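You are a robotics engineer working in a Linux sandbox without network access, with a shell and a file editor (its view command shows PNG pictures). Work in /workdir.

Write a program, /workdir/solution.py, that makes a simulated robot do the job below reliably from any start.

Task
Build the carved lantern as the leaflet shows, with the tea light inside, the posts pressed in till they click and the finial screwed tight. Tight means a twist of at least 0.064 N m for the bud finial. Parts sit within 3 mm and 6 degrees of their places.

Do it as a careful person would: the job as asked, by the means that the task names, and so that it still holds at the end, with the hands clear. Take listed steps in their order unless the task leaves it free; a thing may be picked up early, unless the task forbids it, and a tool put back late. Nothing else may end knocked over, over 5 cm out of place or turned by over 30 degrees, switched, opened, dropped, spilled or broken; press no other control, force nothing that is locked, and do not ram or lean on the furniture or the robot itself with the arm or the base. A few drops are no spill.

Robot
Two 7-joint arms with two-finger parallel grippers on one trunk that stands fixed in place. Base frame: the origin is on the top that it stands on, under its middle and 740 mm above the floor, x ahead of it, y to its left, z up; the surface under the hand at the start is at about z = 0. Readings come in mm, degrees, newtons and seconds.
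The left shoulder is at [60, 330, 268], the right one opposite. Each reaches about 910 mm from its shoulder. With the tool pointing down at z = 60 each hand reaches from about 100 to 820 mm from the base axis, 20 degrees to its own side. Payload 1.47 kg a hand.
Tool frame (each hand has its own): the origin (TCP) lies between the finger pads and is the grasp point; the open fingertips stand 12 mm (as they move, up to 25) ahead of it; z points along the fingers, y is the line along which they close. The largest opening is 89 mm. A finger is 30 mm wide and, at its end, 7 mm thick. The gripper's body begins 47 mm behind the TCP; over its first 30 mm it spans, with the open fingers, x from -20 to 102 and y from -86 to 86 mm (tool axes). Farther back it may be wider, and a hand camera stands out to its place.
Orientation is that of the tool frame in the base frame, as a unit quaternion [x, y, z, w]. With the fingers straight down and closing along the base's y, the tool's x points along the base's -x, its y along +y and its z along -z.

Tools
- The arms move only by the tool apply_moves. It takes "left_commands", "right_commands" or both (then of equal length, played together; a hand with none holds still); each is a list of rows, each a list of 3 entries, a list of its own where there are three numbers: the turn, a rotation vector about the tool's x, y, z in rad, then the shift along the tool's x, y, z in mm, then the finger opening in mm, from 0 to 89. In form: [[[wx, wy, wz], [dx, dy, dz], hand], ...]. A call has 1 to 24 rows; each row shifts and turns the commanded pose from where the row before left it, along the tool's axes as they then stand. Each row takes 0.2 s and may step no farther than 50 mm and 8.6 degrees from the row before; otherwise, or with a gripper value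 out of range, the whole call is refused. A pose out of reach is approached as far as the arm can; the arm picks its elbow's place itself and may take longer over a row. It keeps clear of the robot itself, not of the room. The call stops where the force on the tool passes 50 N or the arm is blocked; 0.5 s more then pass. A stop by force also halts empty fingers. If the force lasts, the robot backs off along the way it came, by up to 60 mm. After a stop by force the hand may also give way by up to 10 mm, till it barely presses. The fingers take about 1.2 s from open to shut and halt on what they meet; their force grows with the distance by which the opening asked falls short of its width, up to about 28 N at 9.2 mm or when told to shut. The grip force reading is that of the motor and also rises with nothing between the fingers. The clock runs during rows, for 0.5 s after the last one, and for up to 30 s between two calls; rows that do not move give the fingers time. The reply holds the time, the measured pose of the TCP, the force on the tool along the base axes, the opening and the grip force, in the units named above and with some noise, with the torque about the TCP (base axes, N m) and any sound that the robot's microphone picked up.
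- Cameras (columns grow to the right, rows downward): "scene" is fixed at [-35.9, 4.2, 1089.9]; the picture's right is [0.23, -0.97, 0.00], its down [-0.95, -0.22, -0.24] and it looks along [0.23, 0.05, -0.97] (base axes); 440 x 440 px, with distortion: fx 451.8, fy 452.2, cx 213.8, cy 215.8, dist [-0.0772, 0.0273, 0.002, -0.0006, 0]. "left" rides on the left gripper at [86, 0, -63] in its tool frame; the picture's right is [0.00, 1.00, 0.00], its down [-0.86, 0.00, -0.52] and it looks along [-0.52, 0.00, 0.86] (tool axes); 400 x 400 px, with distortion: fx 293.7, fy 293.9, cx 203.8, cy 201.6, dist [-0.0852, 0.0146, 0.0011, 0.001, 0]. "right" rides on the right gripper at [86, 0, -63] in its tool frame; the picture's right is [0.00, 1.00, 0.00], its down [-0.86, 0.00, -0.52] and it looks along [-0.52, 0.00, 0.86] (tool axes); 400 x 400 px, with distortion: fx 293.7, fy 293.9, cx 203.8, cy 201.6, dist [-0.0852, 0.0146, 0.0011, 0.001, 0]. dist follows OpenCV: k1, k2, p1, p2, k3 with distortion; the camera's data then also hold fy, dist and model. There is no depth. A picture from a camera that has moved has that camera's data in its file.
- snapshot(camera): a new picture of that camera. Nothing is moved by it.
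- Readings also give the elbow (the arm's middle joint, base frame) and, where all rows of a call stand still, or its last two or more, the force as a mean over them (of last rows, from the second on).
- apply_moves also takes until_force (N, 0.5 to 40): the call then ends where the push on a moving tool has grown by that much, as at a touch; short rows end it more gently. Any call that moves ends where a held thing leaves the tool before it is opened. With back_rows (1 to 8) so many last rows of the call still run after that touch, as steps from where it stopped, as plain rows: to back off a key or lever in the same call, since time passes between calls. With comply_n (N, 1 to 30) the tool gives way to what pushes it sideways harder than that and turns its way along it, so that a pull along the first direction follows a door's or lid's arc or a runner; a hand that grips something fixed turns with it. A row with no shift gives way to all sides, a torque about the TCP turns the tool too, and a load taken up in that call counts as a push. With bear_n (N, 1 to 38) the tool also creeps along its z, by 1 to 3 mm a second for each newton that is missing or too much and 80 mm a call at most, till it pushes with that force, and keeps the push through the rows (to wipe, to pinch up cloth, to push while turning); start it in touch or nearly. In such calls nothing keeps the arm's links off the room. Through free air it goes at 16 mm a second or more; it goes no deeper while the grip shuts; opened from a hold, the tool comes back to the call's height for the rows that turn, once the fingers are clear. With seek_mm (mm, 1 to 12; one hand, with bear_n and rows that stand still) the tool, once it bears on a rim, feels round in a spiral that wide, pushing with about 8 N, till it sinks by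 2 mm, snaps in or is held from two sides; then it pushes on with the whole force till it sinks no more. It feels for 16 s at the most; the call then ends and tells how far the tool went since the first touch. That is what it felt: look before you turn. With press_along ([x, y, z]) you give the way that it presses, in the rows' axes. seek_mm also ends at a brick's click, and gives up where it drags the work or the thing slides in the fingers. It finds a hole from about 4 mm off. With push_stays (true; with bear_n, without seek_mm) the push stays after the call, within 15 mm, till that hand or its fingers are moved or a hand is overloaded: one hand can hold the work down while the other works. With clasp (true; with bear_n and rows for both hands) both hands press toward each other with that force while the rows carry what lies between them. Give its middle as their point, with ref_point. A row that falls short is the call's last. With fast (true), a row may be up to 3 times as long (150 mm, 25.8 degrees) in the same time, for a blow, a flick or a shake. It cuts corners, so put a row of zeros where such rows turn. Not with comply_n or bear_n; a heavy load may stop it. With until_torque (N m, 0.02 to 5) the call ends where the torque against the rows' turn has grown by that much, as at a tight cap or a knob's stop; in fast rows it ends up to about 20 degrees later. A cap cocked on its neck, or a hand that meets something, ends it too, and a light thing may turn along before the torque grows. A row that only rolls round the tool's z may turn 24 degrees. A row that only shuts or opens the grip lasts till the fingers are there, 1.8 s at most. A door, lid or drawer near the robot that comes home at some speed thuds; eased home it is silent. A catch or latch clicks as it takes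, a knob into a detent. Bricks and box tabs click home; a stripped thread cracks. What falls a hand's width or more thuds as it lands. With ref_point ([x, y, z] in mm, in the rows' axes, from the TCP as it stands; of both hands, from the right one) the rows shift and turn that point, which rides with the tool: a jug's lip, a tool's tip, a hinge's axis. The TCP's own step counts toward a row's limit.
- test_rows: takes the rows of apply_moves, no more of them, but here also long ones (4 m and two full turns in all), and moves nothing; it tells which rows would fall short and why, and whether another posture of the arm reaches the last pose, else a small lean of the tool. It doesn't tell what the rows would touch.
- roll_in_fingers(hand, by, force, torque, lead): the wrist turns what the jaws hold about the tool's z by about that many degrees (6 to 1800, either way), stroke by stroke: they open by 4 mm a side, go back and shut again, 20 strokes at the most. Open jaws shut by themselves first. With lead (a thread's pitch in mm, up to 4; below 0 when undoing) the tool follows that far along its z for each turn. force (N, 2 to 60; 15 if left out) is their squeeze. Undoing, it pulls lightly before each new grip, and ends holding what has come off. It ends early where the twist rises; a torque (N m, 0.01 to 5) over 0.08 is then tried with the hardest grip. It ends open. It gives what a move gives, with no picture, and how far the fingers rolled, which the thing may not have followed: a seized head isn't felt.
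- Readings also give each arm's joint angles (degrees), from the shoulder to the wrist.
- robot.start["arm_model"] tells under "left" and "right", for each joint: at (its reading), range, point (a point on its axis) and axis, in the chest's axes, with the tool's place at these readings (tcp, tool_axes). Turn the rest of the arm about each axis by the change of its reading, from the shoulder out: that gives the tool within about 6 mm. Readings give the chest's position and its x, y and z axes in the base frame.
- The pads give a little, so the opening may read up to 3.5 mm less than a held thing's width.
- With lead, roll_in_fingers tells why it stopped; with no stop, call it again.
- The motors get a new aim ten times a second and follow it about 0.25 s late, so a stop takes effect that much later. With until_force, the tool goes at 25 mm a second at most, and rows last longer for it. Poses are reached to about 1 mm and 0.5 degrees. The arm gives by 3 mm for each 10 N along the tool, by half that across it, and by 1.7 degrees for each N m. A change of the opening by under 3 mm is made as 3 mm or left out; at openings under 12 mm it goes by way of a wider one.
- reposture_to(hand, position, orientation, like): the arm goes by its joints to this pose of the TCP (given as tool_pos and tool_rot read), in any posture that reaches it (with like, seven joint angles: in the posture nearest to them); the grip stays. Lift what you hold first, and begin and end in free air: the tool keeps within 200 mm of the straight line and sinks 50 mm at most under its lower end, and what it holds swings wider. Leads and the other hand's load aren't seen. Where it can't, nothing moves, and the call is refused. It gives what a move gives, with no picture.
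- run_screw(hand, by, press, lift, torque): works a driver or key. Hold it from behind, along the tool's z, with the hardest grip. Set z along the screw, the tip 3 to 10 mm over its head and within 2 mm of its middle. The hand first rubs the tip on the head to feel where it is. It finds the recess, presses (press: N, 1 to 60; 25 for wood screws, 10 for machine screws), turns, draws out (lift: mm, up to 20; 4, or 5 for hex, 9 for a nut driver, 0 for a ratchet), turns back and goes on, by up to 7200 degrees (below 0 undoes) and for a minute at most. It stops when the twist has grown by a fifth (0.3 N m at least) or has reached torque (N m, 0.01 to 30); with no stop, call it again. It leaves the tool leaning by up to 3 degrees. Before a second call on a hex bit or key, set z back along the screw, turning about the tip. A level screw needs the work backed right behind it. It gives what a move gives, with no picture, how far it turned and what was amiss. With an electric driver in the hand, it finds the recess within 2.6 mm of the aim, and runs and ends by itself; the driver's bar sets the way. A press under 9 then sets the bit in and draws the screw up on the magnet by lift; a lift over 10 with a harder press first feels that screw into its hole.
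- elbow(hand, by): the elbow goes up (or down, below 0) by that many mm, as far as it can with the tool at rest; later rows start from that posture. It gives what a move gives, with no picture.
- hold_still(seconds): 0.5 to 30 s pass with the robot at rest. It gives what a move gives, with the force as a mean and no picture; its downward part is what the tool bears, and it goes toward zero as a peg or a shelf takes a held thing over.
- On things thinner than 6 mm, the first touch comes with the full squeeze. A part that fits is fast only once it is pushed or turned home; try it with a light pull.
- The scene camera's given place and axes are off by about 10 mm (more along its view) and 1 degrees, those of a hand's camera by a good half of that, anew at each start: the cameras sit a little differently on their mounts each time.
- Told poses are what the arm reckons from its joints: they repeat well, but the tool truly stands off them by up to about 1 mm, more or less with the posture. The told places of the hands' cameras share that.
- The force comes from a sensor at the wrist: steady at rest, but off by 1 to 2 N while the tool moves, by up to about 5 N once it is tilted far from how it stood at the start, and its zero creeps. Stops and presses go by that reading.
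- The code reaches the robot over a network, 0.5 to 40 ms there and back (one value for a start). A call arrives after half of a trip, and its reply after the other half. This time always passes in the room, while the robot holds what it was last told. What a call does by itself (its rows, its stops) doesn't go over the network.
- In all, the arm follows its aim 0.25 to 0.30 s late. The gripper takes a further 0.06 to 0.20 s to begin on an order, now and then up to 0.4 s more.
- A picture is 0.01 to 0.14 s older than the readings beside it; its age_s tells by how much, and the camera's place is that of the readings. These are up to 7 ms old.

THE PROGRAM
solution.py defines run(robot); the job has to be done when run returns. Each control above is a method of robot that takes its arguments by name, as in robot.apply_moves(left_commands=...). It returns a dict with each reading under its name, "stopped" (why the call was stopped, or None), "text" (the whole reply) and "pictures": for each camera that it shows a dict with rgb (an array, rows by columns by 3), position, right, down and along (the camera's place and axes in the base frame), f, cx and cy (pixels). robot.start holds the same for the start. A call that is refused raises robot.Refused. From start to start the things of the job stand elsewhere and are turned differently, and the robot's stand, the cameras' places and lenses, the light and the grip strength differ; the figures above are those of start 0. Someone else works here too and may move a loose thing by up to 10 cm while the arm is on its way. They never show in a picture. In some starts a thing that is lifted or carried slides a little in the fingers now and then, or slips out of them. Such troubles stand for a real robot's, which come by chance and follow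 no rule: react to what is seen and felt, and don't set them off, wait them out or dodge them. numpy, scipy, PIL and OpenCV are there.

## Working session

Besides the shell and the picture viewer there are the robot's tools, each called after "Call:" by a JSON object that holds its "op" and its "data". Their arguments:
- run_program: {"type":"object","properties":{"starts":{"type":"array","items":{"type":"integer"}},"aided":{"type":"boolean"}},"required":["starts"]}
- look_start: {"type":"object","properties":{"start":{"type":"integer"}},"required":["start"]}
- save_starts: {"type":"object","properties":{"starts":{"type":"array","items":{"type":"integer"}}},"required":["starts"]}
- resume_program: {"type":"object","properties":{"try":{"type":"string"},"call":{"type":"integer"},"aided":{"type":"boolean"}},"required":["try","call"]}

Start 0 reads:
time: 0.0
left_tool_pos: [350.8, 495.0, 353.3]
left_tool_rot: [0.0, 1.0, 0.0, -0.001]
left_ft_force: [0.0, 0.0, 0.0]
left_ft_torque: [0.0, 0.0, 0.0]
left_gripper_width: 88.7
left_grasp_force: 0.2
left_joint angles: [-53.0, -29.3, 17.3, 122.3, 8.4, 86.0, 141.6]
left_elbow: [12.1, 241.1, 548.0]
right_tool_pos: [458.0, 68.6, 248.6]
right_tool_rot: [0.0, 1.0, 0.0, 0.0]
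right_ft_force: [0.0, 0.0, 0.0]
right_ft_torque: [0.0, 0.0, 0.0]
right_gripper_width: 88.7
right_grasp_force: 0.0
right_joint angles: [41.1, 17.4, 4.6, 91.3, -1.5, 71.3, -134.0]
right_elbow: [161.0, -236.2, 532.1]
chest position: [0.0, 0.2, 268.2]
chest axes: [[1.0, 0.0004, 0.0], [-0.0004, 1.0, 0.0], [0.0, 0.0, 1.0]]
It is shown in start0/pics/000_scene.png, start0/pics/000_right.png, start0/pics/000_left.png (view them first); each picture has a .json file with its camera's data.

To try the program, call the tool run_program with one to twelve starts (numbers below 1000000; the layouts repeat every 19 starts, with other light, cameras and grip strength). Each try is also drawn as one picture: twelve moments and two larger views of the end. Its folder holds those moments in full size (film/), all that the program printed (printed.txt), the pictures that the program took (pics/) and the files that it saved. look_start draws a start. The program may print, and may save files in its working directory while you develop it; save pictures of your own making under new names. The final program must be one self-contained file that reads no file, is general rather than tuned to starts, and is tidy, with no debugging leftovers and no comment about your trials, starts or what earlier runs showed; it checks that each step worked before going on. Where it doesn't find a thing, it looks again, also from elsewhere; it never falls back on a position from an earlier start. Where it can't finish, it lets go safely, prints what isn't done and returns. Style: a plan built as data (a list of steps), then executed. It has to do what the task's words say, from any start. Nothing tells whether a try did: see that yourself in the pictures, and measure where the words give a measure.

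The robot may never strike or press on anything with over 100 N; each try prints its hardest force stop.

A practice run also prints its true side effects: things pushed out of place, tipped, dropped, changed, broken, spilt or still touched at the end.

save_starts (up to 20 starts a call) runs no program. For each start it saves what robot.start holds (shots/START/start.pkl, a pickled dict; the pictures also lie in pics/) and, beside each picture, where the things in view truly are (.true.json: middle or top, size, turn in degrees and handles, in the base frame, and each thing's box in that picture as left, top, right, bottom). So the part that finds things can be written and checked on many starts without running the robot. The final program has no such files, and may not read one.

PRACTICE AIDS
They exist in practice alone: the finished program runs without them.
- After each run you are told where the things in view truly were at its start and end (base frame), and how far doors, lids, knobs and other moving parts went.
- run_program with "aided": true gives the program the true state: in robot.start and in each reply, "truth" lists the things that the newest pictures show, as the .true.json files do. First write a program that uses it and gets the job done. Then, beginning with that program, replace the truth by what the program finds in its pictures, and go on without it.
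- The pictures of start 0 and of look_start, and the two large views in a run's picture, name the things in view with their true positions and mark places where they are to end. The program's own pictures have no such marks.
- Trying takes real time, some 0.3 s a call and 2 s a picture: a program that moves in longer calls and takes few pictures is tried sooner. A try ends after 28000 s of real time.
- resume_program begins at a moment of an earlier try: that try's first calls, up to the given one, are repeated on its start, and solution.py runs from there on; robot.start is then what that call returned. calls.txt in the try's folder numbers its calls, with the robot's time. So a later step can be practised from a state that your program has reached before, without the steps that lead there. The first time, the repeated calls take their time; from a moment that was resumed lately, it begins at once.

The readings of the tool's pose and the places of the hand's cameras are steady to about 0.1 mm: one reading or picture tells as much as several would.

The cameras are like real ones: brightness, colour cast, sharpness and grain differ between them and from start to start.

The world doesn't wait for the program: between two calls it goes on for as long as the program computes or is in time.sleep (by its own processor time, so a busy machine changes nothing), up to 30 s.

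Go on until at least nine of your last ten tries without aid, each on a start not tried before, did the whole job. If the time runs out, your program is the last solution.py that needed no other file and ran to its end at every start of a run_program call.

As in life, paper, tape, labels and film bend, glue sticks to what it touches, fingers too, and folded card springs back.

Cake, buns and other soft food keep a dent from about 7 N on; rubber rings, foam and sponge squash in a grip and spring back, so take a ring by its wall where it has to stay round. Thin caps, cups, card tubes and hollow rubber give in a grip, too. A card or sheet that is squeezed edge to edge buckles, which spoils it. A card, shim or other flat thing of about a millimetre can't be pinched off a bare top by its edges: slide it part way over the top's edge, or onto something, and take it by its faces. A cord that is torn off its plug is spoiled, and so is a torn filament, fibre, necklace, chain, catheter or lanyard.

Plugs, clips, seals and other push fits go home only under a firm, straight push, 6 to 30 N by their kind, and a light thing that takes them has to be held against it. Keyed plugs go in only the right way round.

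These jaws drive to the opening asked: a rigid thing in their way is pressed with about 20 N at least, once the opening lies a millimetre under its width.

```bash
cd /workdir; ls -laR . | head -50; cat start0/pics/*.json; nproc; free -g; python3 -V; pip list 2>/dev/null
```

```text
.:
total 16
drwxr-xr-x  4 agent agent 4096 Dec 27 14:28 .
drwxr-xr-x 22 root  root  4096 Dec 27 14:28 ..
drwxr-xr-x  2 agent agent 4096 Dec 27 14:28 pics
drwxr-xr-x  3 agent agent 4096 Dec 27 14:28 start0

./pics:
total 8
drwxr-xr-x 2 agent agent 4096 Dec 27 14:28 .
drwxr-xr-x 4 agent agent 4096 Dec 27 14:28 ..

./start0:
total 12
drwxr-xr-x 3 agent agent 4096 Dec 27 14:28 .
drwxr-xr-x 4 agent agent 4096 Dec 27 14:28 ..
drwxr-xr-x 2 agent agent 4096 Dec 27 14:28 pics

./start0/pics:
total 700
drwxr-xr-x 2 agent agent   4096 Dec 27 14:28 .
drwxr-xr-x 3 agent agent   4096 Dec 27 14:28 ..
-rw-r--r-- 1 agent agent    269 Jan  1  1970 000_left.json
-rw-r--r-- 1 agent agent 184592 Jan  1  1970 000_left.png
-rw-r--r-- 1 agent agent    268 Jan  1  1970 000_right.json
-rw-r--r-- 1 agent agent 203457 Jan  1  1970 000_right.png
-rw-r--r-- 1 agent agent    270 Jan  1  1970 000_scene.json
-rw-r--r-- 1 agent agent 301203 Jan  1  1970 000_scene.png
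{"position": [263.7, 495.4, 415.7], "right": [-0.0008, 1.0, -0.0023], "down": [0.857, 0.0018, 0.5154], "along": [0.5154, -0.0015, -0.857], "f": 293.7, "cx": 203.8, "cy": 201.6, "fy": 293.9, "dist": [-0.0852, 0.0146, 0.0011, 0.001, 0], "model": "radial", "age_s": 0.025}{"position": [371.7, 67.9, 311.6], "right": [-0.0005, 1.0, -0.0022], "down": [0.8566, 0.0016, 0.516], "along": [0.516, -0.0015, -0.8566], "f": 293.7, "cx": 203.8, "cy": 201.6, "fy": 293.9, "dist": [-0.0852, 0.0146, 0.0011, 0.001, 0], "model": "radial", "age_s": 0.045}{"position": [-35.9, 4.2, 1089.9], "right": [0.2267, -0.974, 0.0], "down": [-0.946, -0.2202, -0.2377], "along": [0.2315, 0.0539, -0.9713], "f": 451.8, "cx": 213.8, "cy": 215.8, "fy": 452.2, "dist": [-0.0772, 0.0273, 0.002, -0.0006, 0], "model": "radial", "age_s": 0.108}2
               total        used        free      shared  buff/cache   available
Mem:               3           0           3           0           0           3
Swap:              0           0           0
Python 3.13.15
```

View /workdir/start0/pics/000_scene.png

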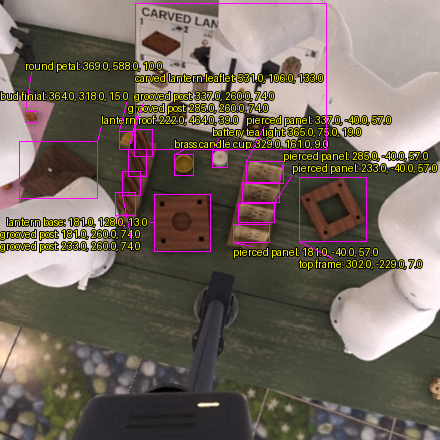

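View /workdir/start0/pics/000_right.png

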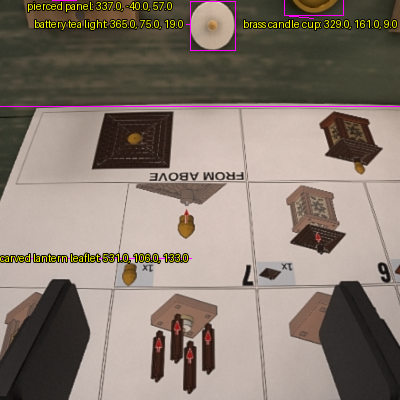

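View /workdir/start0/pics/000_left.png

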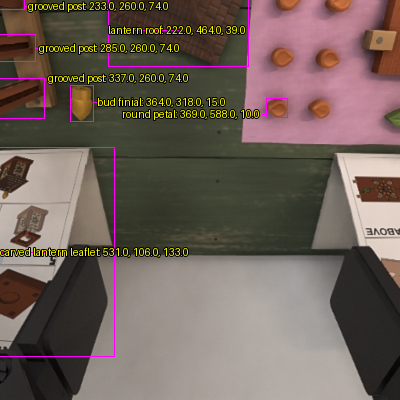

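Call:
{"op": "save_starts", "data": {"starts": [0,1,2,3,4,5,6,7,8,9,10,11,12,13,14,15,16,17,18]}}

```text
shots/0: start.pkl, pics/000_scene.true.json, pics/000_right.true.json, pics/000_left.true.json
shots/1: start.pkl, pics/000_scene.true.json, pics/000_right.true.json, pics/000_left.true.json
shots/2: start.pkl, pics/000_scene.true.json, pics/000_right.true.json, pics/000_left.true.json
shots/3: start.pkl, pics/000_scene.true.json, pics/000_right.true.json, pics/000_left.true.json
shots/4: start.pkl, pics/000_scene.true.json, pics/000_right.true.json, pics/000_left.true.json
shots/5: start.pkl, pics/000_scene.true.json, pics/000_right.true.json, pics/000_left.true.json
shots/6: start.pkl, pics/000_scene.true.json, pics/000_right.true.json, pics/000_left.true.json
shots/7: start.pkl, pics/000_scene.true.json, pics/000_right.true.json, pics/000_left.true.json
shots/8: start.pkl, pics/000_scene.true.json, pics/000_right.true.json, pics/000_left.true.json
shots/9: start.pkl, pics/000_scene.true.json, pics/000_right.true.json, pics/000_left.true.json
shots/10: start.pkl, pics/000_scene.true.json, pics/000_right.true.json, pics/000_left.true.json
shots/11: start.pkl, pics/000_scene.true.json, pics/000_right.true.json, pics/000_left.true.json
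shots/12: start.pkl, pics/000_scene.true.json, pics/000_right.true.json, pics/000_left.true.json
shots/13: start.pkl, pics/000_scene.true.json, pics/000_right.true.json, pics/000_left.true.json
shots/14: start.pkl, pics/000_scene.true.json, pics/000_right.true.json, pics/000_left.true.json
shots/15: start.pkl, pics/000_scene.true.json, pics/000_right.true.json, pics/000_left.true.json
shots/16: start.pkl, pics/000_scene.true.json, pics/000_right.true.json, pics/000_left.true.json
shots/17: start.pkl, pics/000_scene.true.json, pics/000_right.true.json, pics/000_left.true.json
shots/18: start.pkl, pics/000_scene.true.json, pics/000_right.true.json, pics/000_left.true.json
```

Call:
{"op": "look_start", "data": {"start": 1}}

```text
time: 0.0
left_tool_pos: [426.9, 180.2, 293.4]
left_tool_rot: [0.0, 1.0, 0.0, 0.001]
left_ft_force: [0.0, 0.0, 0.0]
left_ft_torque: [0.0, 0.0, 0.0]
left_gripper_width: 88.7
left_grasp_force: 0.1
left_joint angles: [66.6, -21.0, -38.0, 122.3, -13.2, 74.8, -146.0]
left_elbow: [62.9, 404.1, 555.9]
right_tool_pos: [371.3, -124.7, 326.2]
right_tool_rot: [-0.001, 1.0, 0.002, 0.001]
right_ft_force: [0.0, 0.0, 0.0]
right_ft_torque: [0.0, 0.0, 0.0]
right_gripper_width: 88.7
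right_grasp_force: 0.0
right_joint angles: [62.3, -23.0, -23.5, 121.3, -9.0, 79.9, -138.0]
right_elbow: [46.0, -402.0, 557.1]
chest position: [0.1, 0.1, 268.1]
chest axes: [[1.0, 0.0004, 0.0], [-0.0004, 1.0, 0.0], [0.0, 0.0, 1.0]]
pictures: runs/002_start1/pics/000_scene.png, runs/002_start1/pics/000_right.png, runs/002_start1/pics/000_left.png
```

```bash
cd /workdir; ls -R shots/0; cat shots/0/pics/000_scene.true.json; python3 -c "
import pickle
d=pickle.load(open('shots/0/start.pkl','rb'))
for k,v in d.items():
    if k=='pictures':
        for c,p in v.items(): print(c,{a:(b.shape if hasattr(b,'shape') else b) for a,b in p.items()})
    else: print(k,v)
"; python3 -c "import numpy, scipy, cv2, PIL; print(numpy.__version__, scipy.__version__, cv2.__version__, PIL.__version__)"; python3 -c "import matplotlib" ; python3 -c "import torch"; which gcc g++
```

```text
shots/0:
pics
start.pkl

shots/0/pics:
000_left.json
000_left.png
000_left.true.json
000_right.json
000_right.png
000_right.true.json
000_scene.json
000_scene.png
000_scene.true.json
{"time_s": 0.0, "things": [{"name": "lantern base", "centre": [181.0, 128.0, 13.0], "size": [130.0, 130.0, 26.0], "yaw": -74.0, "tilt": 0, "foot_top_z": [0.0, 26.0], "box": [154, 194, 210, 251]}, {"name": "brass candle cup", "centre": [329.0, 161.0, 9.0], "size": [48.0, 48.0, 18.0], "yaw": 103.0, "tilt": 0, "foot_top_z": [0.0, 18.0], "box": [174, 154, 193, 175]}, {"name": "battery tea light", "centre": [365.0, 75.0, 19.0], "size": [38.0, 38.0, 37.0], "yaw": 83.0, "tilt": 0, "foot_top_z": [0.0, 37.0], "box": [212, 150, 227, 167]}, {"name": "pierced panel", "centre": [181.0, -40.0, 57.0], "size": [78.0, 6.0, 106.0], "yaw": -90.0, "tilt": 0, "foot_top_z": [4.0, 110.0], "box": [233, 224, 269, 242]}, {"name": "pierced panel", "centre":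 [233.0, -40.0, 57.0], "size": [78.0, 6.0, 106.0], "yaw": -90.0, "tilt": 0, "foot_top_z": [4.0, 110.0], "box": [238, 203, 274, 222]}, {"name": "pierced panel", "centre": [285.0, -40.0, 57.0], "size": [78.0, 6.0, 106.0], "yaw": -90.0, "tilt": 0, "foot_top_z": [4.0, 110.0], "box": [242, 182, 279, 202]}, {"name": "pierced panel", "centre": [337.0, -40.0, 57.0], "size": [78.0, 6.0, 106.0], "yaw": -90.0, "tilt": 0, "foot_top_z": [4.0, 110.0], "box": [246, 161, 283, 183]}, {"name": "top frame", "centre": [302.0, -229.0, 7.0], "size": [122.0, 122.0, 14.0], "yaw": 38.0, "tilt": 0, "foot_top_z": [0.0, 14.0], "box": [299, 177, 366, 241]}, {"name": "lantern roof", "centre": [222.0, 464.0, 39.0], "size": [142.0, 142.0, 77.0], "yaw": -112.0, "tilt": 0, "foot_top_z": [0.0, 77.0], "box": [19, 141, 97, 198]}, {"name": "grooved post", "centre": [181.0, 260.0, 74.0], "size": [22.0, 22.0, 135.0], "yaw": -90.0, "tilt": 0, "foot_top_z": [6.0, 141.0], "box": [115, 192, 135, 215]}, {"name": "grooved post", "centre": [233.0, 260.0, 74.0], "size": [22.0, 22.0, 135.0], "yaw": -90.0, "tilt": 0, "foot_top_z": [6.0, 141.0], "box": [122, 171, 140, 195]}, {"name": "grooved post", "centre": [285.0, 260.0, 74.0], "size": [22.0, 22.0, 135.0], "yaw": -90.0, "tilt": 0, "foot_top_z": [6.0, 141.0], "box": [128, 149, 146, 176]}, {"name": "grooved post", "centre": [337.0, 260.0, 74.0], "size": [22.0, 22.0, 135.0], "yaw": -90.0, "tilt": 0, "foot_top_z": [6.0, 141.0], "box": [134, 129, 152, 156]}, {"name": "bud finial", "centre": [364.0, 318.0, 15.0], "size": [29.0, 29.0, 45.0], "yaw": 167.0, "tilt": 90, "foot_top_z": [0.0, 29.0], "box": [119, 131, 134, 149]}, {"name": "carved lantern leaflet", "centre": [531.0, 106.0, 133.0], "size": [420.0, 193.0, 265.0], "yaw": -89.0, "tilt": 0, "foot_top_z": [0.0, 265.0], "box":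 [135, 3, 326, 149]}, {"name": "round petal", "centre": [369.0, 588.0, 10.0], "size": [26.0, 23.0, 21.0], "yaw": 89.0, "tilt": 0, "foot_top_z": [0.0, 21.0], "box": [25, 111, 37, 122]}]}stopped None
text time: 0.0
left_tool_pos: [350.8, 495.0, 353.3]
left_tool_rot: [0.0, 1.0, 0.0, -0.001]
left_ft_force: [0.0, 0.0, 0.0]
left_ft_torque: [0.0, 0.0, 0.0]
left_gripper_width: 88.7
left_grasp_force: 0.2
left_joint angles: [-53.0, -29.3, 17.3, 122.3, 8.4, 86.0, 141.6]
left_elbow: [12.1, 241.1, 548.0]
right_tool_pos: [458.0, 68.6, 248.6]
right_tool_rot: [0.0, 1.0, 0.0, 0.0]
right_ft_force: [0.0, 0.0, 0.0]
right_ft_torque: [0.0, 0.0, 0.0]
right_gripper_width: 88.7
right_grasp_force: 0.0
right_joint angles: [41.1, 17.4, 4.6, 91.3, -1.5, 71.3, -134.0]
right_elbow: [161.0, -236.2, 532.1]
chest position: [0.0, 0.2, 268.2]
chest axes: [[1.0, 0.0004, 0.0], [-0.0004, 1.0, 0.0], [0.0, 0.0, 1.0]]
time 0.0
left_tool_pos [350.8, 495.0, 353.3]
left_tool_rot [0.0, 1.0, 0.0, -0.001]
left_ft_force [0.0, 0.0, 0.0]
left_ft_torque [0.0, 0.0, 0.0]
left_gripper_width 88.7
left_grasp_force 0.2
left_joint angles [-53.0, -29.3, 17.3, 122.3, 8.4, 86.0, 141.6]
left_elbow [12.1, 241.1, 548.0]
right_tool_pos [458.0, 68.6, 248.6]
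right_tool_rot [0.0, 1.0, 0.0, 0.0]
right_ft_force [0.0, 0.0, 0.0]
right_ft_torque [0.0, 0.0, 0.0]
right_gripper_width 88.7
right_grasp_force 0.0
right_joint angles [41.1, 17.4, 4.6, 91.3, -1.5, 71.3, -134.0]
right_elbow [161.0, -236.2, 532.1]
chest position [0.0, 0.2, 268.2]
chest axes [[1.0, 0.0004, 0.0], [-0.0004, 1.0, 0.0], [0.0, 0.0, 1.0]]
scene {'position': (3,), 'right': (3,), 'down': (3,), 'along': (3,), 'f': 451.8, 'cx': 213.8, 'cy': 215.8, 'fy': 452.2, 'dist': (5,), 'model': 'radial', 'age_s': 0.108, 'rgb': (440, 440, 3)}
right {'position': (3,), 'right': (3,), 'down': (3,), 'along': (3,), 'f': 293.7, 'cx': 203.8, 'cy': 201.6, 'fy': 293.9, 'dist': (5,), 'model': 'radial', 'age_s': 0.045, 'rgb': (400, 400, 3)}
left {'position': (3,), 'right': (3,), 'down': (3,), 'along': (3,), 'f': 293.7, 'cx': 203.8, 'cy': 201.6, 'fy': 293.9, 'dist': (5,), 'model': 'radial', 'age_s': 0.025, 'rgb': (400, 400, 3)}
arm_model {'left': {'at': [-53.03, -29.32, 17.3, 122.33, 8.37, 85.97, 141.57], 'range': [[-175.0, 175.0], [-116.0, 118.0], [-175.0, 175.0], [-3.0, 181.0], [-175.0, 175.0], [-95.0, 178.0], [-175.0, 175.0]], 'point': [[60.0, 330.0, 0.0], [60.0, 330.0, 0.0], [-26.3, 215.4, 255.5], [12.5, 240.9, 280.0], [291.4, 447.8, 332.2], [291.4, 447.8, 332.2], [350.8, 495.0, 235.1]], 'axis': [[0.0, 0.0, -1.0], [-0.7989, 0.6015, 0.0], [0.2945, 0.3912, -0.8719], [-0.6069, 0.7814, 0.1456], [-0.7813, -0.6201, 0.0711], [-0.6216, 0.7833, 0.0004], [0.0009, 0.0002, 1.0]], 'slides': [False, False, False, False, False, False, False], 'tcp': [350.7, 495.0, 85.3], 'tool_axes': [[-1.0, 0.0, 0.0009], [0.0, 1.0, -0.0002], [-0.0009, -0.0002, -1.0]]}, 'right': {'at': [41.13, 17.44, 4.6, 91.32, -1.46, 71.29, -134.0], 'range': [[-175.0, 175.0], [-116.0, 118.0], [-175.0, 175.0], [-3.0, 181.0], [-175.0, 175.0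], [-95.0, 178.0], [-175.0, 175.0]], 'point': [[60.0, -330.0, 0.0], [60.0, -330.0, 0.0], [126.2, -272.2, 279.6], [161.0, -236.2, 263.9], [405.1, 13.6, 227.4], [405.1, 13.6, 227.4], [457.9, 68.2, 130.4]], 'axis': [[0.0, 0.0, 1.0], [-0.6578, 0.7532, 0.0], [0.2258, 0.1972, 0.954], [-0.7132, 0.7005, 0.024], [0.6582, 0.6811, -0.3207], [-0.7191, 0.6949, -0.0001], [0.0002, 0.0, -1.0]], 'slides': [False, False, False, False, False, False, False], 'tcp': [458.0, 68.2, -19.4], 'tool_axes': [[-1.0, 0.0003, -0.0002], [0.0003, 1.0, 0.0], [0.0002, 0.0, -1.0]]}}
2.3.5 1.16.1 4.12.0 12.3.0Traceback (most recent call last):
  File "<string>", line 1, in <module>
    import matplotlib
ModuleNotFoundError: No module named 'matplotlib'
Traceback (most recent call last):
  File "<string>", line 1, in <module>
    import torch
ModuleNotFoundError: No module named 'torch'
which: no gcc in (/usr/local/sbin:/usr/local/bin:/usr/sbin:/usr/bin:/sbin:/bin)
which: no g++ in (/usr/local/sbin:/usr/local/bin:/usr/sbin:/usr/bin:/sbin:/bin)
```

View /workdir/runs/002_start1/pics/000_scene.png

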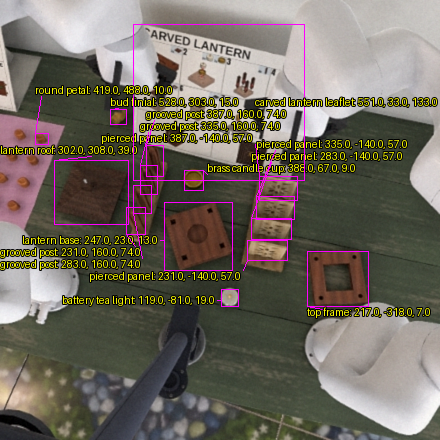

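```bash
cd /workdir; mkdir -p dev out; cat > dev/overview.py <<'E'
import pickle, json, numpy as np, cv2
ims=[]
for s in range(19):
    d=pickle.load(open(f'shots/{s}/start.pkl','rb'))
    im=d['pictures']['scene']['rgb'][:,:,::-1].copy()
    cv2.putText(im,str(s),(5,430),0,1,(0,255,255),2)
    ims.append(im)
    print('----',s,d['left_tool_pos'],d['right_tool_pos'],d['pictures']['scene']['position'],d['pictures']['scene']['right'], d['pictures']['scene']['f'],d['pictures']['left']['f'],d['pictures']['right']['f'], d['chest position'])
    seen={}
    for c in ('scene','left','right'):
        for t in json.load(open(f'shots/{s}/pics/000_{c}.true.json'))['things']:
            seen[(t['name'],tuple(t['centre']))]=t
    for k,t in sorted(seen.items()):
        print('  ',t['name'],t['centre'],t['size'],t['yaw'],t['tilt'])
ims.append(np.zeros_like(ims[0]))
for k in range(0,20,6):
    sub=ims[k:k+6]
    while len(sub)<6: sub.append(np.zeros_like(ims[0]))
    cv2.imwrite(f'out/ov{k//6}.png',np.vstack([np.hstack(sub[:3]),np.hstack(sub[3:])]))
E
python3 dev/overview.py
```

```text
---- 0 [350.8, 495.0, 353.3] [458.0, 68.6, 248.6] [ -35.9    4.2 1089.9] [ 0.2267 -0.974   0.    ] 451.8 293.7 293.7 [0.0, 0.2, 268.2]
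   battery tea light [365.0, 75.0, 19.0] [38.0, 38.0, 37.0] 83.0 0
   brass candle cup [329.0, 161.0, 9.0] [48.0, 48.0, 18.0] 103.0 0
   bud finial [364.0, 318.0, 15.0] [29.0, 29.0, 45.0] 167.0 90
   carved lantern leaflet [531.0, 106.0, 133.0] [420.0, 193.0, 265.0] -89.0 0
   grooved post [181.0, 260.0, 74.0] [22.0, 22.0, 135.0] -90.0 0
   grooved post [233.0, 260.0, 74.0] [22.0, 22.0, 135.0] -90.0 0
   grooved post [285.0, 260.0, 74.0] [22.0, 22.0, 135.0] -90.0 0
   grooved post [337.0, 260.0, 74.0] [22.0, 22.0, 135.0] -90.0 0
   lantern base [181.0, 128.0, 13.0] [130.0, 130.0, 26.0] -74.0 0
   lantern roof [222.0, 464.0, 39.0] [142.0, 142.0, 77.0] -112.0 0
   pierced panel [181.0, -40.0, 57.0] [78.0, 6.0, 106.0] -90.0 0
   pierced panel [233.0, -40.0, 57.0] [78.0, 6.0, 106.0] -90.0 0
   pierced panel [285.0, -40.0, 57.0] [78.0, 6.0, 106.0] -90.0 0
   pierced panel [337.0, -40.0, 57.0] [78.0, 6.0, 106.0] -90.0 0
   round petal [369.0, 588.0, 10.0] [26.0, 23.0, 21.0] 89.0 0
   top frame [302.0, -229.0, 7.0] [122.0, 122.0, 14.0] 38.0 0
---- 1 [426.9, 180.2, 293.4] [371.3, -124.7, 326.2] [-58.3 -75.2 987.9] [ 0.2253 -0.9743  0.    ] 429.0 293.7 293.7 [0.1, 0.1, 268.1]
   battery tea light [119.0, -81.0, 19.0] [38.0, 38.0, 37.0] 2.0 0
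   brass candle cup [388.0, 67.0, 9.0] [48.0, 48.0, 18.0] 71.0 0
   bud finial [528.0, 303.0, 15.0] [29.0, 29.0, 45.0] 155.0 90
   carved lantern leaflet [551.0, 33.0, 133.0] [420.0, 193.0, 265.0] -93.0 0
   grooved post [231.0, 160.0, 74.0] [22.0, 22.0, 135.0] -90.0 0
   grooved post [283.0, 160.0, 74.0] [22.0, 22.0, 135.0] -90.0 0
   grooved post [335.0, 160.0, 74.0] [22.0, 22.0, 135.0] -90.0 0
   grooved post [387.0, 160.0, 74.0] [22.0, 22.0, 135.0] -90.0 0
   lantern base [247.0, 23.0, 13.0] [130.0, 130.0, 26.0] 31.0 0
   lantern roof [302.0, 308.0, 39.0] [142.0, 142.0, 77.0] -92.0 0
   pierced panel [231.0, -140.0, 57.0] [78.0, 6.0, 106.0] -90.0 0
   pierced panel [283.0, -140.0, 57.0] [78.0, 6.0, 106.0] -90.0 0
   pierced panel [335.0, -140.0, 57.0] [78.0, 6.0, 106.0] -90.0 0
   pierced panel [387.0, -140.0, 57.0] [78.0, 6.0, 106.0] -90.0 0
   round petal [419.0, 488.0, 10.0] [26.0, 23.0, 21.0] 89.0 0
   top frame [217.0, -318.0, 7.0] [122.0, 122.0, 14.0] -165.0 0
---- 2 [361.8, 150.4, 329.2] [365.4, -141.4, 318.2] [  31.5 -751.4  607.8] [ 0.9197 -0.3926  0.    ] 554.0 293.7 293.7 [0.1, 0.0, 268.1]
   brass candle cup [423.0, 84.0, 9.0] [48.0, 48.0, 18.0] -39.0 0
   bud finial [409.0, 375.0, 15.0] [29.0, 29.0, 45.0] -63.0 90
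   carved lantern leaflet [583.0, 20.0, 133.0] [420.0, 193.0, 265.0] -90.0 0
   grooved post [231.0, 160.0, 74.0] [22.0, 22.0, 135.0] -90.0 0
   grooved post [283.0, 160.0, 74.0] [22.0, 22.0, 135.0] -90.0 0
   grooved post [335.0, 160.0, 74.0] [22.0, 22.0, 135.0] -90.0 0
   grooved post [387.0, 160.0, 74.0] [22.0, 22.0, 135.0] -90.0 0
   lantern base [272.0, 55.0, 13.0] [130.0, 130.0, 26.0] -81.0 0
   lantern roof [225.0, 281.0, 39.0] [142.0, 142.0, 77.0] 164.0 0
   pierced panel [231.0, -140.0, 57.0] [78.0, 6.0, 106.0] -90.0 0
   pierced panel [283.0, -140.0, 57.0] [78.0, 6.0, 106.0] -90.0 0
   pierced panel [335.0, -140.0, 57.0] [78.0, 6.0, 106.0] -90.0 0
   pierced panel [387.0, -140.0, 57.0] [78.0, 6.0, 106.0] -90.0 0
   top frame [269.0, -311.0, 7.0] [122.0, 122.0, 14.0] 63.0 0
---- 3 [355.3, 296.8, 353.8] [462.1, -18.5, 284.7] [ -23.6 -935.1  797. ] [ 0.9496 -0.3135  0.    ] 554.0 293.7 293.7 [0.1, -0.0, 268.1]
   battery tea light [494.0, 148.0, 19.0] [38.0, 38.0, 37.0] 104.0 0
   brass candle cup [422.0, 120.0, 9.0] [48.0, 48.0, 18.0] -28.0 0
   bud finial [442.0, 479.0, 15.0] [29.0, 29.0, 45.0] -77.0 90
   carved lantern leaflet [633.0, 120.0, 133.0] [420.0, 193.0, 265.0] -90.0 0
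   grooved post [281.0, 260.0, 74.0] [22.0, 22.0, 135.0] -90.0 0
   grooved post [333.0, 260.0, 74.0] [22.0, 22.0, 135.0] -90.0 0
   grooved post [385.0, 260.0, 74.0] [22.0, 22.0, 135.0] -90.0 0
   grooved post [437.0, 260.0, 74.0] [22.0, 22.0, 135.0] -90.0 0
   lantern base [277.0, 125.0, 13.0] [130.0, 130.0, 26.0] -109.0 0
   lantern roof [296.0, 413.0, 39.0] [142.0, 142.0, 77.0] -118.0 0
   pierced panel [281.0, -40.0, 57.0] [78.0, 6.0, 106.0] -90.0 0
   pierced panel [333.0, -40.0, 57.0] [78.0, 6.0, 106.0] -90.0 0
   pierced panel [385.0, -40.0, 57.0] [78.0, 6.0, 106.0] -90.0 0
   pierced panel [437.0, -40.0, 57.0] [78.0, 6.0, 106.0] -90.0 0
   top frame [429.0, -179.0, 7.0] [122.0, 122.0, 14.0] 19.0 0
---- 4 [426.9, 178.5, 266.3] [373.4, -117.2, 327.2] [ -119.2 -1051.9   801. ] [ 0.9353 -0.3538  0.    ] 554.0 293.7 293.7 [-0.2, -0.0, 267.8]
   battery tea light [438.0, -24.0, 19.0] [38.0, 38.0, 37.0] -123.0 0
   brass candle cup [357.0, 315.0, 9.0] [48.0, 48.0, 18.0] -135.0 0
   bud finial [437.0, 109.0, 15.0] [29.0, 29.0, 45.0] 61.0 90
   carved lantern leaflet [585.0, -62.0, 133.0] [420.0, 193.0, 265.0] -90.0 0
   grooved post [231.0, 160.0, 74.0] [22.0, 22.0, 135.0] -90.0 0
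   grooved post [283.0, 160.0, 74.0] [22.0, 22.0, 135.0] -90.0 0
   grooved post [335.0, 160.0, 74.0] [22.0, 22.0, 135.0] -90.0 0
   grooved post [387.0, 160.0, 74.0] [22.0, 22.0, 135.0] -90.0 0
   lantern base [309.0, -1.0, 13.0] [130.0, 130.0, 26.0] -74.0 0
   lantern roof [217.0, 291.0, 39.0] [142.0, 142.0, 77.0] -100.0 0
   pierced panel [231.0, -140.0, 57.0] [78.0, 6.0, 106.0] -90.0 0
   pierced panel [283.0, -140.0, 57.0] [78.0, 6.0, 106.0] -90.0 0
   pierced panel [335.0, -140.0, 57.0] [78.0, 6.0, 106.0] -90.0 0
   pierced panel [387.0, -140.0, 57.0] [78.0, 6.0, 106.0] -90.0 0
   round petal [419.0, 488.0, 10.0] [26.0, 23.0, 21.0] 89.0 0
   top frame [362.0, -316.0, 7.0] [122.0, 122.0, 14.0] -122.0 0
---- 5 [371.7, 122.9, 315.0] [386.4, -254.0, 314.2] [-120.4 -258.2 1327.7] [ 0.4455 -0.8953  0.    ] 554.0 293.7 293.7 [0.2, 0.2, 268.0]
   battery tea light [180.0, -179.0, 19.0] [38.0, 38.0, 37.0] -76.0 0
   brass candle cup [453.0, -9.0, 9.0] [48.0, 48.0, 18.0] 43.0 0
   bud finial [361.0, -66.0, 15.0] [29.0, 29.0, 45.0] -17.0 90
   carved lantern leaflet [614.0, -19.0, 133.0] [420.0, 193.0, 265.0] -89.0 0
   grooved post [281.0, 110.0, 74.0] [22.0, 22.0, 135.0] -90.0 0
   grooved post [333.0, 110.0, 74.0] [22.0, 22.0, 135.0] -90.0 0
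   grooved post [385.0, 110.0, 74.0] [22.0, 22.0, 135.0] -90.0 0
   grooved post [437.0, 110.0, 74.0] [22.0, 22.0, 135.0] -90.0 0
   lantern base [228.0, -28.0, 13.0] [130.0, 130.0, 26.0] 10.0 0
   lantern roof [362.0, 250.0, 39.0] [142.0, 142.0, 77.0] 63.0 0
   pierced panel [281.0, -190.0, 57.0] [78.0, 6.0, 106.0] -90.0 0
   pierced panel [333.0, -190.0, 57.0] [78.0, 6.0, 106.0] -90.0 0
   pierced panel [385.0, -190.0, 57.0] [78.0, 6.0, 106.0] -90.0 0
   pierced panel [437.0, -190.0, 57.0] [78.0, 6.0, 106.0] -90.0 0
   round petal [404.0, 438.0, 10.0] [26.0, 23.0, 21.0] -89.0 0
   top frame [221.0, -362.0, 7.0] [122.0, 122.0, 14.0] -114.0 0
---- 6 [397.8, 236.7, 352.1] [368.1, -134.1, 338.7] [ -18.9   -7.  1091.5] [ 0.0454 -0.999   0.    ] 504.1 293.7 293.7 [-0.0, -0.2, 268.0]
   battery tea light [451.0, -68.0, 19.0] [38.0, 38.0, 37.0] -179.0 0
   brass candle cup [416.0, 43.0, 9.0] [48.0, 48.0, 18.0] 78.0 0
   bud finial [119.0, 94.0, 15.0] [29.0, 29.0, 45.0] 137.0 90
   carved lantern leaflet [583.0, 20.0, 133.0] [420.0, 193.0, 265.0] -90.0 0
   grooved post [231.0, 160.0, 74.0] [22.0, 22.0, 135.0] -90.0 0
   grooved post [283.0, 160.0, 74.0] [22.0, 22.0, 135.0] -90.0 0
   grooved post [335.0, 160.0, 74.0] [22.0, 22.0, 135.0] -90.0 0
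   grooved post [387.0, 160.0, 74.0] [22.0, 22.0, 135.0] -90.0 0
   lantern base [272.0, 19.0, 13.0] [130.0, 130.0, 26.0] -125.0 0
   lantern roof [254.0, 347.0, 39.0] [142.0, 142.0, 77.0] 53.0 0
   pierced panel [231.0, -140.0, 57.0] [78.0, 6.0, 106.0] -90.0 0
   pierced panel [283.0, -140.0, 57.0] [78.0, 6.0, 106.0] -90.0 0
   pierced panel [335.0, -140.0, 57.0] [78.0, 6.0, 106.0] -90.0 0
   pierced panel [387.0, -140.0, 57.0] [78.0, 6.0, 106.0] -90.0 0
   round petal [419.0, 488.0, 10.0] [26.0, 23.0, 21.0] 89.0 0
   top frame [432.0, -294.0, 7.0] [122.0, 122.0, 14.0] -85.0 0
---- 7 [405.6, 222.5, 292.5] [370.4, -128.3, 314.6] [  20.6  -45.4 1047.3] [ 0.2673 -0.9636  0.    ] 417.6 293.7 293.7 [-0.0, -0.0, 267.9]
   battery tea light [433.0, -9.0, 19.0] [38.0, 38.0, 37.0] 100.0 0
   brass candle cup [411.0, 61.0, 9.0] [48.0, 48.0, 18.0] 94.0 0
   bud finial [434.0, 254.0, 15.0] [29.0, 29.0, 45.0] -38.0 90
   carved lantern leaflet [583.0, 20.0, 133.0] [420.0, 193.0, 265.0] -90.0 0
   grooved post [231.0, 160.0, 74.0] [22.0, 22.0, 135.0] -90.0 0
   grooved post [283.0, 160.0, 74.0] [22.0, 22.0, 135.0] -90.0 0
   grooved post [335.0, 160.0, 74.0] [22.0, 22.0, 135.0] -90.0 0
   grooved post [387.0, 160.0, 74.0] [22.0, 22.0, 135.0] -90.0 0
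   lantern base [244.0, 18.0, 13.0] [130.0, 130.0, 26.0] -91.0 0
   lantern roof [278.0, 316.0, 39.0] [142.0, 142.0, 77.0] 139.0 0
   pierced panel [231.0, -140.0, 57.0] [78.0, 6.0, 106.0] -90.0 0
   pierced panel [283.0, -140.0, 57.0] [78.0, 6.0, 106.0] -90.0 0
   pierced panel [335.0, -140.0, 57.0] [78.0, 6.0, 106.0] -90.0 0
   pierced panel [387.0, -140.0, 57.0] [78.0, 6.0, 106.0] -90.0 0
   round petal [419.0, 488.0, 10.0] [26.0, 23.0, 21.0] 89.0 0
   top frame [272.0, -317.0, 7.0] [122.0, 122.0, 14.0] 17.0 0
---- 8 [462.7, 5.5, 305.9] [366.5, -335.0, 353.4] [  33.5   14.7 1005. ] [-0.4679 -0.8838  0.    ] 446.0 293.7 293.7 [0.0, -0.1, 267.9]
   battery tea light [340.0, -456.0, 19.0] [38.0, 38.0, 37.0] -144.0 0
   brass candle cup [426.0, 95.0, 9.0] [48.0, 48.0, 18.0] 119.0 0
   bud finial [431.0, 217.0, 15.0] [29.0, 29.0, 45.0] 12.0 90
   carved lantern leaflet [633.0, -130.0, 133.0] [420.0, 193.0, 265.0] -90.0 0
   grooved post [281.0, 10.0, 74.0] [22.0, 22.0, 135.0] -90.0 0
   grooved post [333.0, 10.0, 74.0] [22.0, 22.0, 135.0] -90.0 0
   grooved post [385.0, 10.0, 74.0] [22.0, 22.0, 135.0] -90.0 0
   grooved post [437.0, 10.0, 74.0] [22.0, 22.0, 135.0] -90.0 0
   lantern base [239.0, -116.0, 13.0] [130.0, 130.0, 26.0] 148.0 0
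   lantern roof [249.0, 174.0, 39.0] [142.0, 142.0, 77.0] -74.0 0
   pierced panel [281.0, -290.0, 57.0] [78.0, 6.0, 106.0] -90.0 0
   pierced panel [333.0, -290.0, 57.0] [78.0, 6.0, 106.0] -90.0 0
   pierced panel [385.0, -290.0, 57.0] [78.0, 6.0, 106.0] -90.0 0
   pierced panel [437.0, -290.0, 57.0] [78.0, 6.0, 106.0] -90.0 0
   round petal [469.0, 338.0, 10.0] [26.0, 23.0, 21.0] 89.0 0
   top frame [198.0, -440.0, 7.0] [122.0, 122.0, 14.0] -26.0 0
---- 9 [356.9, 161.3, 335.3] [377.5, -102.8, 308.1] [  -7.    34.7 1103.2] [-0.0056 -1.      0.    ] 427.1 293.7 293.7 [0.1, 0.1, 268.1]
   battery tea light [406.0, 49.0, 19.0] [38.0, 38.0, 37.0] 75.0 0
   brass candle cup [130.0, -80.0, 9.0] [48.0, 48.0, 18.0] 52.0 0
   bud finial [166.0, 2.0, 15.0] [29.0, 29.0, 45.0] 95.0 90
   carved lantern leaflet [573.0, -37.0, 133.0] [420.0, 193.0, 265.0] -90.0 0
   grooved post [231.0, 160.0, 74.0] [22.0, 22.0, 135.0] -90.0 0
   grooved post [283.0, 160.0, 74.0] [22.0, 22.0, 135.0] -90.0 0
   grooved post [335.0, 160.0, 74.0] [22.0, 22.0, 135.0] -90.0 0
   grooved post [387.0, 160.0, 74.0] [22.0, 22.0, 135.0] -90.0 0
   lantern base [294.0, 63.0, 13.0] [130.0, 130.0, 26.0] -89.0 0
   lantern roof [345.0, 331.0, 39.0] [142.0, 142.0, 77.0] -47.0 0
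   pierced panel [231.0, -140.0, 57.0] [78.0, 6.0, 106.0] -90.0 0
   pierced panel [283.0, -140.0, 57.0] [78.0, 6.0, 106.0] -90.0 0
   pierced panel [335.0, -140.0, 57.0] [78.0, 6.0, 106.0] -90.0 0
   pierced panel [387.0, -140.0, 57.0] [78.0, 6.0, 106.0] -90.0 0
   top frame [372.0, -333.0, 7.0] [122.0, 122.0, 14.0] -131.0 0
---- 10 [436.2, 155.4, 256.3] [404.2, -225.3, 329.1] [  63.1 -246.5 1016.3] [ 0.7191 -0.6949  0.    ] 464.1 293.7 293.7 [0.2, 0.1, 268.0]
   battery tea light [386.0, -358.0, 19.0] [38.0, 38.0, 37.0] 150.0 0
   brass candle cup [548.0, 266.0, 9.0] [48.0, 48.0, 18.0] -142.0 0
   bud finial [448.0, -83.0, 15.0] [29.0, 29.0, 45.0] -20.0 90
   carved lantern leaflet [630.0, 5.0, 133.0] [420.0, 193.0, 265.0] -89.0 0
   grooved post [281.0, 110.0, 74.0] [22.0, 22.0, 135.0] -90.0 0
   grooved post [333.0, 110.0, 74.0] [22.0, 22.0, 135.0] -90.0 0
   grooved post [385.0, 110.0, 74.0] [22.0, 22.0, 135.0] -90.0 0
   grooved post [437.0, 110.0, 74.0] [22.0, 22.0, 135.0] -90.0 0
   lantern base [228.0, -11.0, 13.0] [130.0, 130.0, 26.0] 65.0 0
   lantern roof [229.0, 303.0, 39.0] [142.0, 142.0, 77.0] -122.0 0
   pierced panel [281.0, -190.0, 57.0] [78.0, 6.0, 106.0] -90.0 0
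   pierced panel [333.0, -190.0, 57.0] [78.0, 6.0, 106.0] -90.0 0
   pierced panel [385.0, -190.0, 57.0] [78.0, 6.0, 106.0] -90.0 0
   pierced panel [437.0, -190.0, 57.0] [78.0, 6.0, 106.0] -90.0 0
   round petal [404.0, 438.0, 10.0] [26.0, 23.0, 21.0] -89.0 0
   top frame [196.0, -359.0, 7.0] [122.0, 122.0, 14.0] -11.0 0
---- 11 [445.2, 127.0, 290.7] [339.1, -196.4, 345.7] [104.  709.7 747.5] [-0.9309 -0.3652  0.    ] 498.5 293.7 293.7 [-0.0, -0.1, 268.1]
   battery tea light [493.0, 92.0, 19.0] [38.0, 38.0, 37.0] 125.0 0
   brass candle cup [420.0, -11.0, 9.0] [48.0, 48.0, 18.0] 97.0 0
   bud finial [470.0, 189.0, 15.0] [29.0, 29.0, 45.0] 28.0 90
   carved lantern leaflet [633.0, -30.0, 133.0] [420.0, 193.0, 265.0] -90.0 0
   grooved post [281.0, 110.0, 74.0] [22.0, 22.0, 135.0] -90.0 0
   grooved post [333.0, 110.0, 74.0] [22.0, 22.0, 135.0] -90.0 0
   grooved post [385.0, 110.0, 74.0] [22.0, 22.0, 135.0] -90.0 0
   grooved post [437.0, 110.0, 74.0] [22.0, 22.0, 135.0] -90.0 0
   lantern base [232.0, -10.0, 13.0] [130.0, 130.0, 26.0] -178.0 0
   lantern roof [274.0, 297.0, 39.0] [142.0, 142.0, 77.0] -61.0 0
   pierced panel [281.0, -190.0, 57.0] [78.0, 6.0, 106.0] -90.0 0
   pierced panel [333.0, -190.0, 57.0] [78.0, 6.0, 106.0] -90.0 0
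   pierced panel [385.0, -190.0, 57.0] [78.0, 6.0, 106.0] -90.0 0
   pierced panel [437.0, -190.0, 57.0] [78.0, 6.0, 106.0] -90.0 0
   round petal [404.0, 438.0, 10.0] [26.0, 23.0, 21.0] -89.0 0
   top frame [383.0, -449.0, 7.0] [122.0, 122.0, 14.0] 129.0 0
---- 12 [398.4, 235.5, 340.0] [377.9, -102.4, 333.0] [ -96.5 -146.7 1056.4] [ 0.4215 -0.9068  0.    ] 502.4 293.7 293.7 [0.1, -0.1, 268.1]
   battery tea light [165.0, -151.0, 19.0] [38.0, 38.0, 37.0] 159.0 0
   brass candle cup [374.0, 225.0, 9.0] [48.0, 48.0, 18.0] 157.0 0
   bud finial [447.0, 333.0, 15.0] [29.0, 29.0, 45.0] 59.0 90
   carved lantern leaflet [575.0, 47.0, 133.0] [420.0, 193.0, 265.0] -92.0 0
   grooved post [231.0, 160.0, 74.0] [22.0, 22.0, 135.0] -90.0 0
   grooved post [283.0, 160.0, 74.0] [22.0, 22.0, 135.0] -90.0 0
   grooved post [335.0, 160.0, 74.0] [22.0, 22.0, 135.0] -90.0 0
   grooved post [387.0, 160.0, 74.0] [22.0, 22.0, 135.0] -90.0 0
   lantern base [248.0, 25.0, 13.0] [130.0, 130.0, 26.0] -157.0 0
   lantern roof [228.0, 353.0, 39.0] [142.0, 142.0, 77.0] 179.0 0
   pierced panel [231.0, -140.0, 57.0] [78.0, 6.0, 106.0] -90.0 0
   pierced panel [283.0, -140.0, 57.0] [78.0, 6.0, 106.0] -90.0 0
   pierced panel [335.0, -140.0, 57.0] [78.0, 6.0, 106.0] -90.0 0
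   pierced panel [387.0, -140.0, 57.0] [78.0, 6.0, 106.0] -90.0 0
   round petal [419.0, 488.0, 10.0] [26.0, 23.0, 21.0] 89.0 0
   top frame [429.0, -302.0, 7.0] [122.0, 122.0, 14.0] 44.0 0
---- 13 [430.3, 328.8, 286.1] [387.2, -57.0, 300.1] [  96.9  249.4 1061.7] [-0.76 -0.65  0.  ] 450.5 293.7 293.7 [-0.0, -0.0, 268.0]
   battery tea light [137.0, 84.0, 19.0] [38.0, 38.0, 37.0] 125.0 0
   brass candle cup [477.0, 37.0, 9.0] [48.0, 48.0, 18.0] 86.0 0
   bud finial [406.0, 71.0, 15.0] [29.0, 29.0, 45.0] -73.0 90
   carved lantern leaflet [632.0, 58.0, 133.0] [420.0, 193.0, 265.0] -90.0 0
   grooved post [281.0, 210.0, 74.0] [22.0, 22.0, 135.0] -90.0 0
   grooved post [333.0, 210.0, 74.0] [22.0, 22.0, 135.0] -90.0 0
   grooved post [385.0, 210.0, 74.0] [22.0, 22.0, 135.0] -90.0 0
   grooved post [437.0, 210.0, 74.0] [22.0, 22.0, 135.0] -90.0 0
   lantern base [293.0, 79.0, 13.0] [130.0, 130.0, 26.0] 92.0 0
   lantern roof [254.0, 380.0, 39.0] [142.0, 142.0, 77.0] -84.0 0
   pierced panel [281.0, -90.0, 57.0] [78.0, 6.0, 106.0] -90.0 0
   pierced panel [333.0, -90.0, 57.0] [78.0, 6.0, 106.0] -90.0 0
   pierced panel [385.0, -90.0, 57.0] [78.0, 6.0, 106.0] -90.0 0
   pierced panel [437.0, -90.0, 57.0] [78.0, 6.0, 106.0] -90.0 0
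   round petal [404.0, 538.0, 10.0] [26.0, 23.0, 21.0] -89.0 0
   top frame [392.0, -266.0, 7.0] [122.0, 122.0, 14.0] -45.0 0
---- 14 [376.9, 106.3, 317.1] [411.9, -273.3, 325.3] [-616.4 -984.1 1355.6] [ 0.6626 -0.7489  0.    ] 554.0 293.7 293.7 [0.1, -0.1, 268.1]
   battery tea light [456.0, -40.0, 19.0] [38.0, 38.0, 37.0] -98.0 0
   brass candle cup [432.0, 55.0, 9.0] [48.0, 48.0, 18.0] 161.0 0
   bud finial [444.0, 200.0, 15.0] [29.0, 29.0, 45.0] 133.0 90
   carved lantern leaflet [633.0, -30.0, 133.0] [420.0, 193.0, 265.0] -90.0 0
   grooved post [281.0, 110.0, 74.0] [22.0, 22.0, 135.0] -90.0 0
   grooved post [333.0, 110.0, 74.0] [22.0, 22.0, 135.0] -90.0 0
   grooved post [385.0, 110.0, 74.0] [22.0, 22.0, 135.0] -90.0 0
   grooved post [437.0, 110.0, 74.0] [22.0, 22.0, 135.0] -90.0 0
   lantern base [290.0, -15.0, 13.0] [130.0, 130.0, 26.0] -118.0 0
   lantern roof [248.0, 263.0, 39.0] [142.0, 142.0, 77.0] -141.0 0
   pierced panel [281.0, -190.0, 57.0] [78.0, 6.0, 106.0] -90.0 0
   pierced panel [333.0, -190.0, 57.0] [78.0, 6.0, 106.0] -90.0 0
   pierced panel [385.0, -190.0, 57.0] [78.0, 6.0, 106.0] -90.0 0
   pierced panel [437.0, -190.0, 57.0] [78.0, 6.0, 106.0] -90.0 0
   top frame [455.0, -450.0, 7.0] [122.0, 122.0, 14.0] -55.0 0
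---- 15 [329.1, 212.2, 352.4] [386.2, -65.3, 322.3] [  38.4 -695.5  643.1] [ 0.9004 -0.4351  0.    ] 554.0 293.7 293.7 [-0.1, 0.0, 268.1]
   battery tea light [453.0, -217.0, 19.0] [38.0, 38.0, 37.0] 81.0 0
   brass candle cup [134.0, 67.0, 9.0] [48.0, 48.0, 18.0] 164.0 0
   bud finial [201.0, 158.0, 15.0] [29.0, 29.0, 45.0] 58.0 90
   carved lantern leaflet [626.0, 73.0, 133.0] [420.0, 193.0, 265.0] -91.0 0
   grooved post [281.0, 210.0, 74.0] [22.0, 22.0, 135.0] -90.0 0
   grooved post [333.0, 210.0, 74.0] [22.0, 22.0, 135.0] -90.0 0
   grooved post [385.0, 210.0, 74.0] [22.0, 22.0, 135.0] -90.0 0
   grooved post [437.0, 210.0, 74.0] [22.0, 22.0, 135.0] -90.0 0
   lantern base [358.0, 86.0, 13.0] [130.0, 130.0, 26.0] -97.0 0
   lantern roof [245.0, 408.0, 39.0] [142.0, 142.0, 77.0] 67.0 0
   pierced panel [281.0, -90.0, 57.0] [78.0, 6.0, 106.0] -90.0 0
   pierced panel [333.0, -90.0, 57.0] [78.0, 6.0, 106.0] -90.0 0
   pierced panel [385.0, -90.0, 57.0] [78.0, 6.0, 106.0] -90.0 0
   pierced panel [437.0, -90.0, 57.0] [78.0, 6.0, 106.0] -90.0 0
   top frame [322.0, -298.0, 7.0] [122.0, 122.0, 14.0] 164.0 0
---- 16 [461.9, -30.0, 297.5] [351.7, -498.8, 354.2] [-66.3 152.9 869.7] [-0.6659 -0.746   0.    ] 469.6 293.7 293.7 [0.1, -0.1, 268.0]
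   battery tea light [170.0, -60.0, 19.0] [38.0, 38.0, 37.0] 132.0 0
   brass candle cup [435.0, -220.0, 9.0] [48.0, 48.0, 18.0] 153.0 0
   bud finial [487.0, 99.0, 15.0] [29.0, 29.0, 45.0] -167.0 90
   grooved post [281.0, -90.0, 74.0] [22.0, 22.0, 135.0] -90.0 0
   grooved post [333.0, -90.0, 74.0] [22.0, 22.0, 135.0] -90.0 0
   grooved post [385.0, -90.0, 74.0] [22.0, 22.0, 135.0] -90.0 0
   grooved post [437.0, -90.0, 74.0] [22.0, 22.0, 135.0] -90.0 0
   lantern base [265.0, -226.0, 13.0] [130.0, 130.0, 26.0] -107.0 0
   lantern roof [346.0, 72.0, 39.0] [142.0, 142.0, 77.0] -99.0 0
   pierced panel [281.0, -390.0, 57.0] [78.0, 6.0, 106.0] -90.0 0
   pierced panel [333.0, -390.0, 57.0] [78.0, 6.0, 106.0] -90.0 0
   pierced panel [385.0, -390.0, 57.0] [78.0, 6.0, 106.0] -90.0 0
   pierced panel [437.0, -390.0, 57.0] [78.0, 6.0, 106.0] -90.0 0
   round petal [404.0, 238.0, 10.0] [26.0, 23.0, 21.0] -89.0 0
   round petal [469.0, 238.0, 10.0] [26.0, 23.0, 21.0] 89.0 0
   top frame [138.0, -488.0, 7.0] [122.0, 122.0, 14.0] -137.0 0
---- 17 [418.7, 197.5, 302.7] [353.0, -169.7, 323.5] [-144.3  440.2  882.6] [-0.7331 -0.6801  0.    ] 428.6 293.7 293.7 [0.2, 0.1, 267.9]
   battery tea light [299.0, 218.0, 19.0] [38.0, 38.0, 37.0] 6.0 0
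   brass candle cup [410.0, -234.0, 9.0] [48.0, 48.0, 18.0] 53.0 0
   bud finial [534.0, 276.0, 15.0] [29.0, 29.0, 45.0] -104.0 90
   carved lantern leaflet [580.0, -40.0, 133.0] [420.0, 193.0, 265.0] -89.0 0
   grooved post [231.0, 160.0, 74.0] [22.0, 22.0, 135.0] -90.0 0
   grooved post [283.0, 160.0, 74.0] [22.0, 22.0, 135.0] -90.0 0
   grooved post [335.0, 160.0, 74.0] [22.0, 22.0, 135.0] -90.0 0
   grooved post [387.0, 160.0, 74.0] [22.0, 22.0, 135.0] -90.0 0
   lantern base [206.0, 16.0, 13.0] [130.0, 130.0, 26.0] 46.0 0
   lantern roof [234.0, 344.0, 39.0] [142.0, 142.0, 77.0] -75.0 0
   pierced panel [231.0, -140.0, 57.0] [78.0, 6.0, 106.0] -90.0 0
   pierced panel [283.0, -140.0, 57.0] [78.0, 6.0, 106.0] -90.0 0
   pierced panel [335.0, -140.0, 57.0] [78.0, 6.0, 106.0] -90.0 0
   pierced panel [387.0, -140.0, 57.0] [78.0, 6.0, 106.0] -90.0 0
   round petal [289.0, 488.0, 10.0] [26.0, 23.0, 21.0] -81.0 0
   top frame [315.0, -362.0, 7.0] [122.0, 122.0, 14.0] -83.0 0
---- 18 [523.5, 63.4, 342.8] [426.2, -301.3, 333.3] [-188.7 -519.   820.4] [ 0.6953 -0.7187  0.    ] 469.4 293.7 293.7 [-0.1, -0.2, 267.9]
   battery tea light [470.0, -341.0, 19.0] [38.0, 38.0, 37.0] -118.0 0
   brass candle cup [345.0, -54.0, 9.0] [48.0, 48.0, 18.0] -94.0 0
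   bud finial [140.0, 167.0, 15.0] [29.0, 29.0, 45.0] 162.0 90
   carved lantern leaflet [621.0, -117.0, 133.0] [420.0, 193.0, 265.0] -93.0 0
   grooved post [281.0, 60.0, 74.0] [22.0, 22.0, 135.0] -90.0 0
   grooved post [333.0, 60.0, 74.0] [22.0, 22.0, 135.0] -90.0 0
   grooved post [385.0, 60.0, 74.0] [22.0, 22.0, 135.0] -90.0 0
   grooved post [437.0, 60.0, 74.0] [22.0, 22.0, 135.0] -90.0 0
   lantern base [199.0, -89.0, 13.0] [130.0, 130.0, 26.0] -23.0 0
   lantern roof [357.0, 190.0, 39.0] [142.0, 142.0, 77.0] 10.0 0
   pierced panel [281.0, -240.0, 57.0] [78.0, 6.0, 106.0] -90.0 0
   pierced panel [333.0, -240.0, 57.0] [78.0, 6.0, 106.0] -90.0 0
   pierced panel [385.0, -240.0, 57.0] [78.0, 6.0, 106.0] -90.0 0
   pierced panel [437.0, -240.0, 57.0] [78.0, 6.0, 106.0] -90.0 0
   top frame [265.0, -406.0, 7.0] [122.0, 122.0, 14.0] 40.0 0
```

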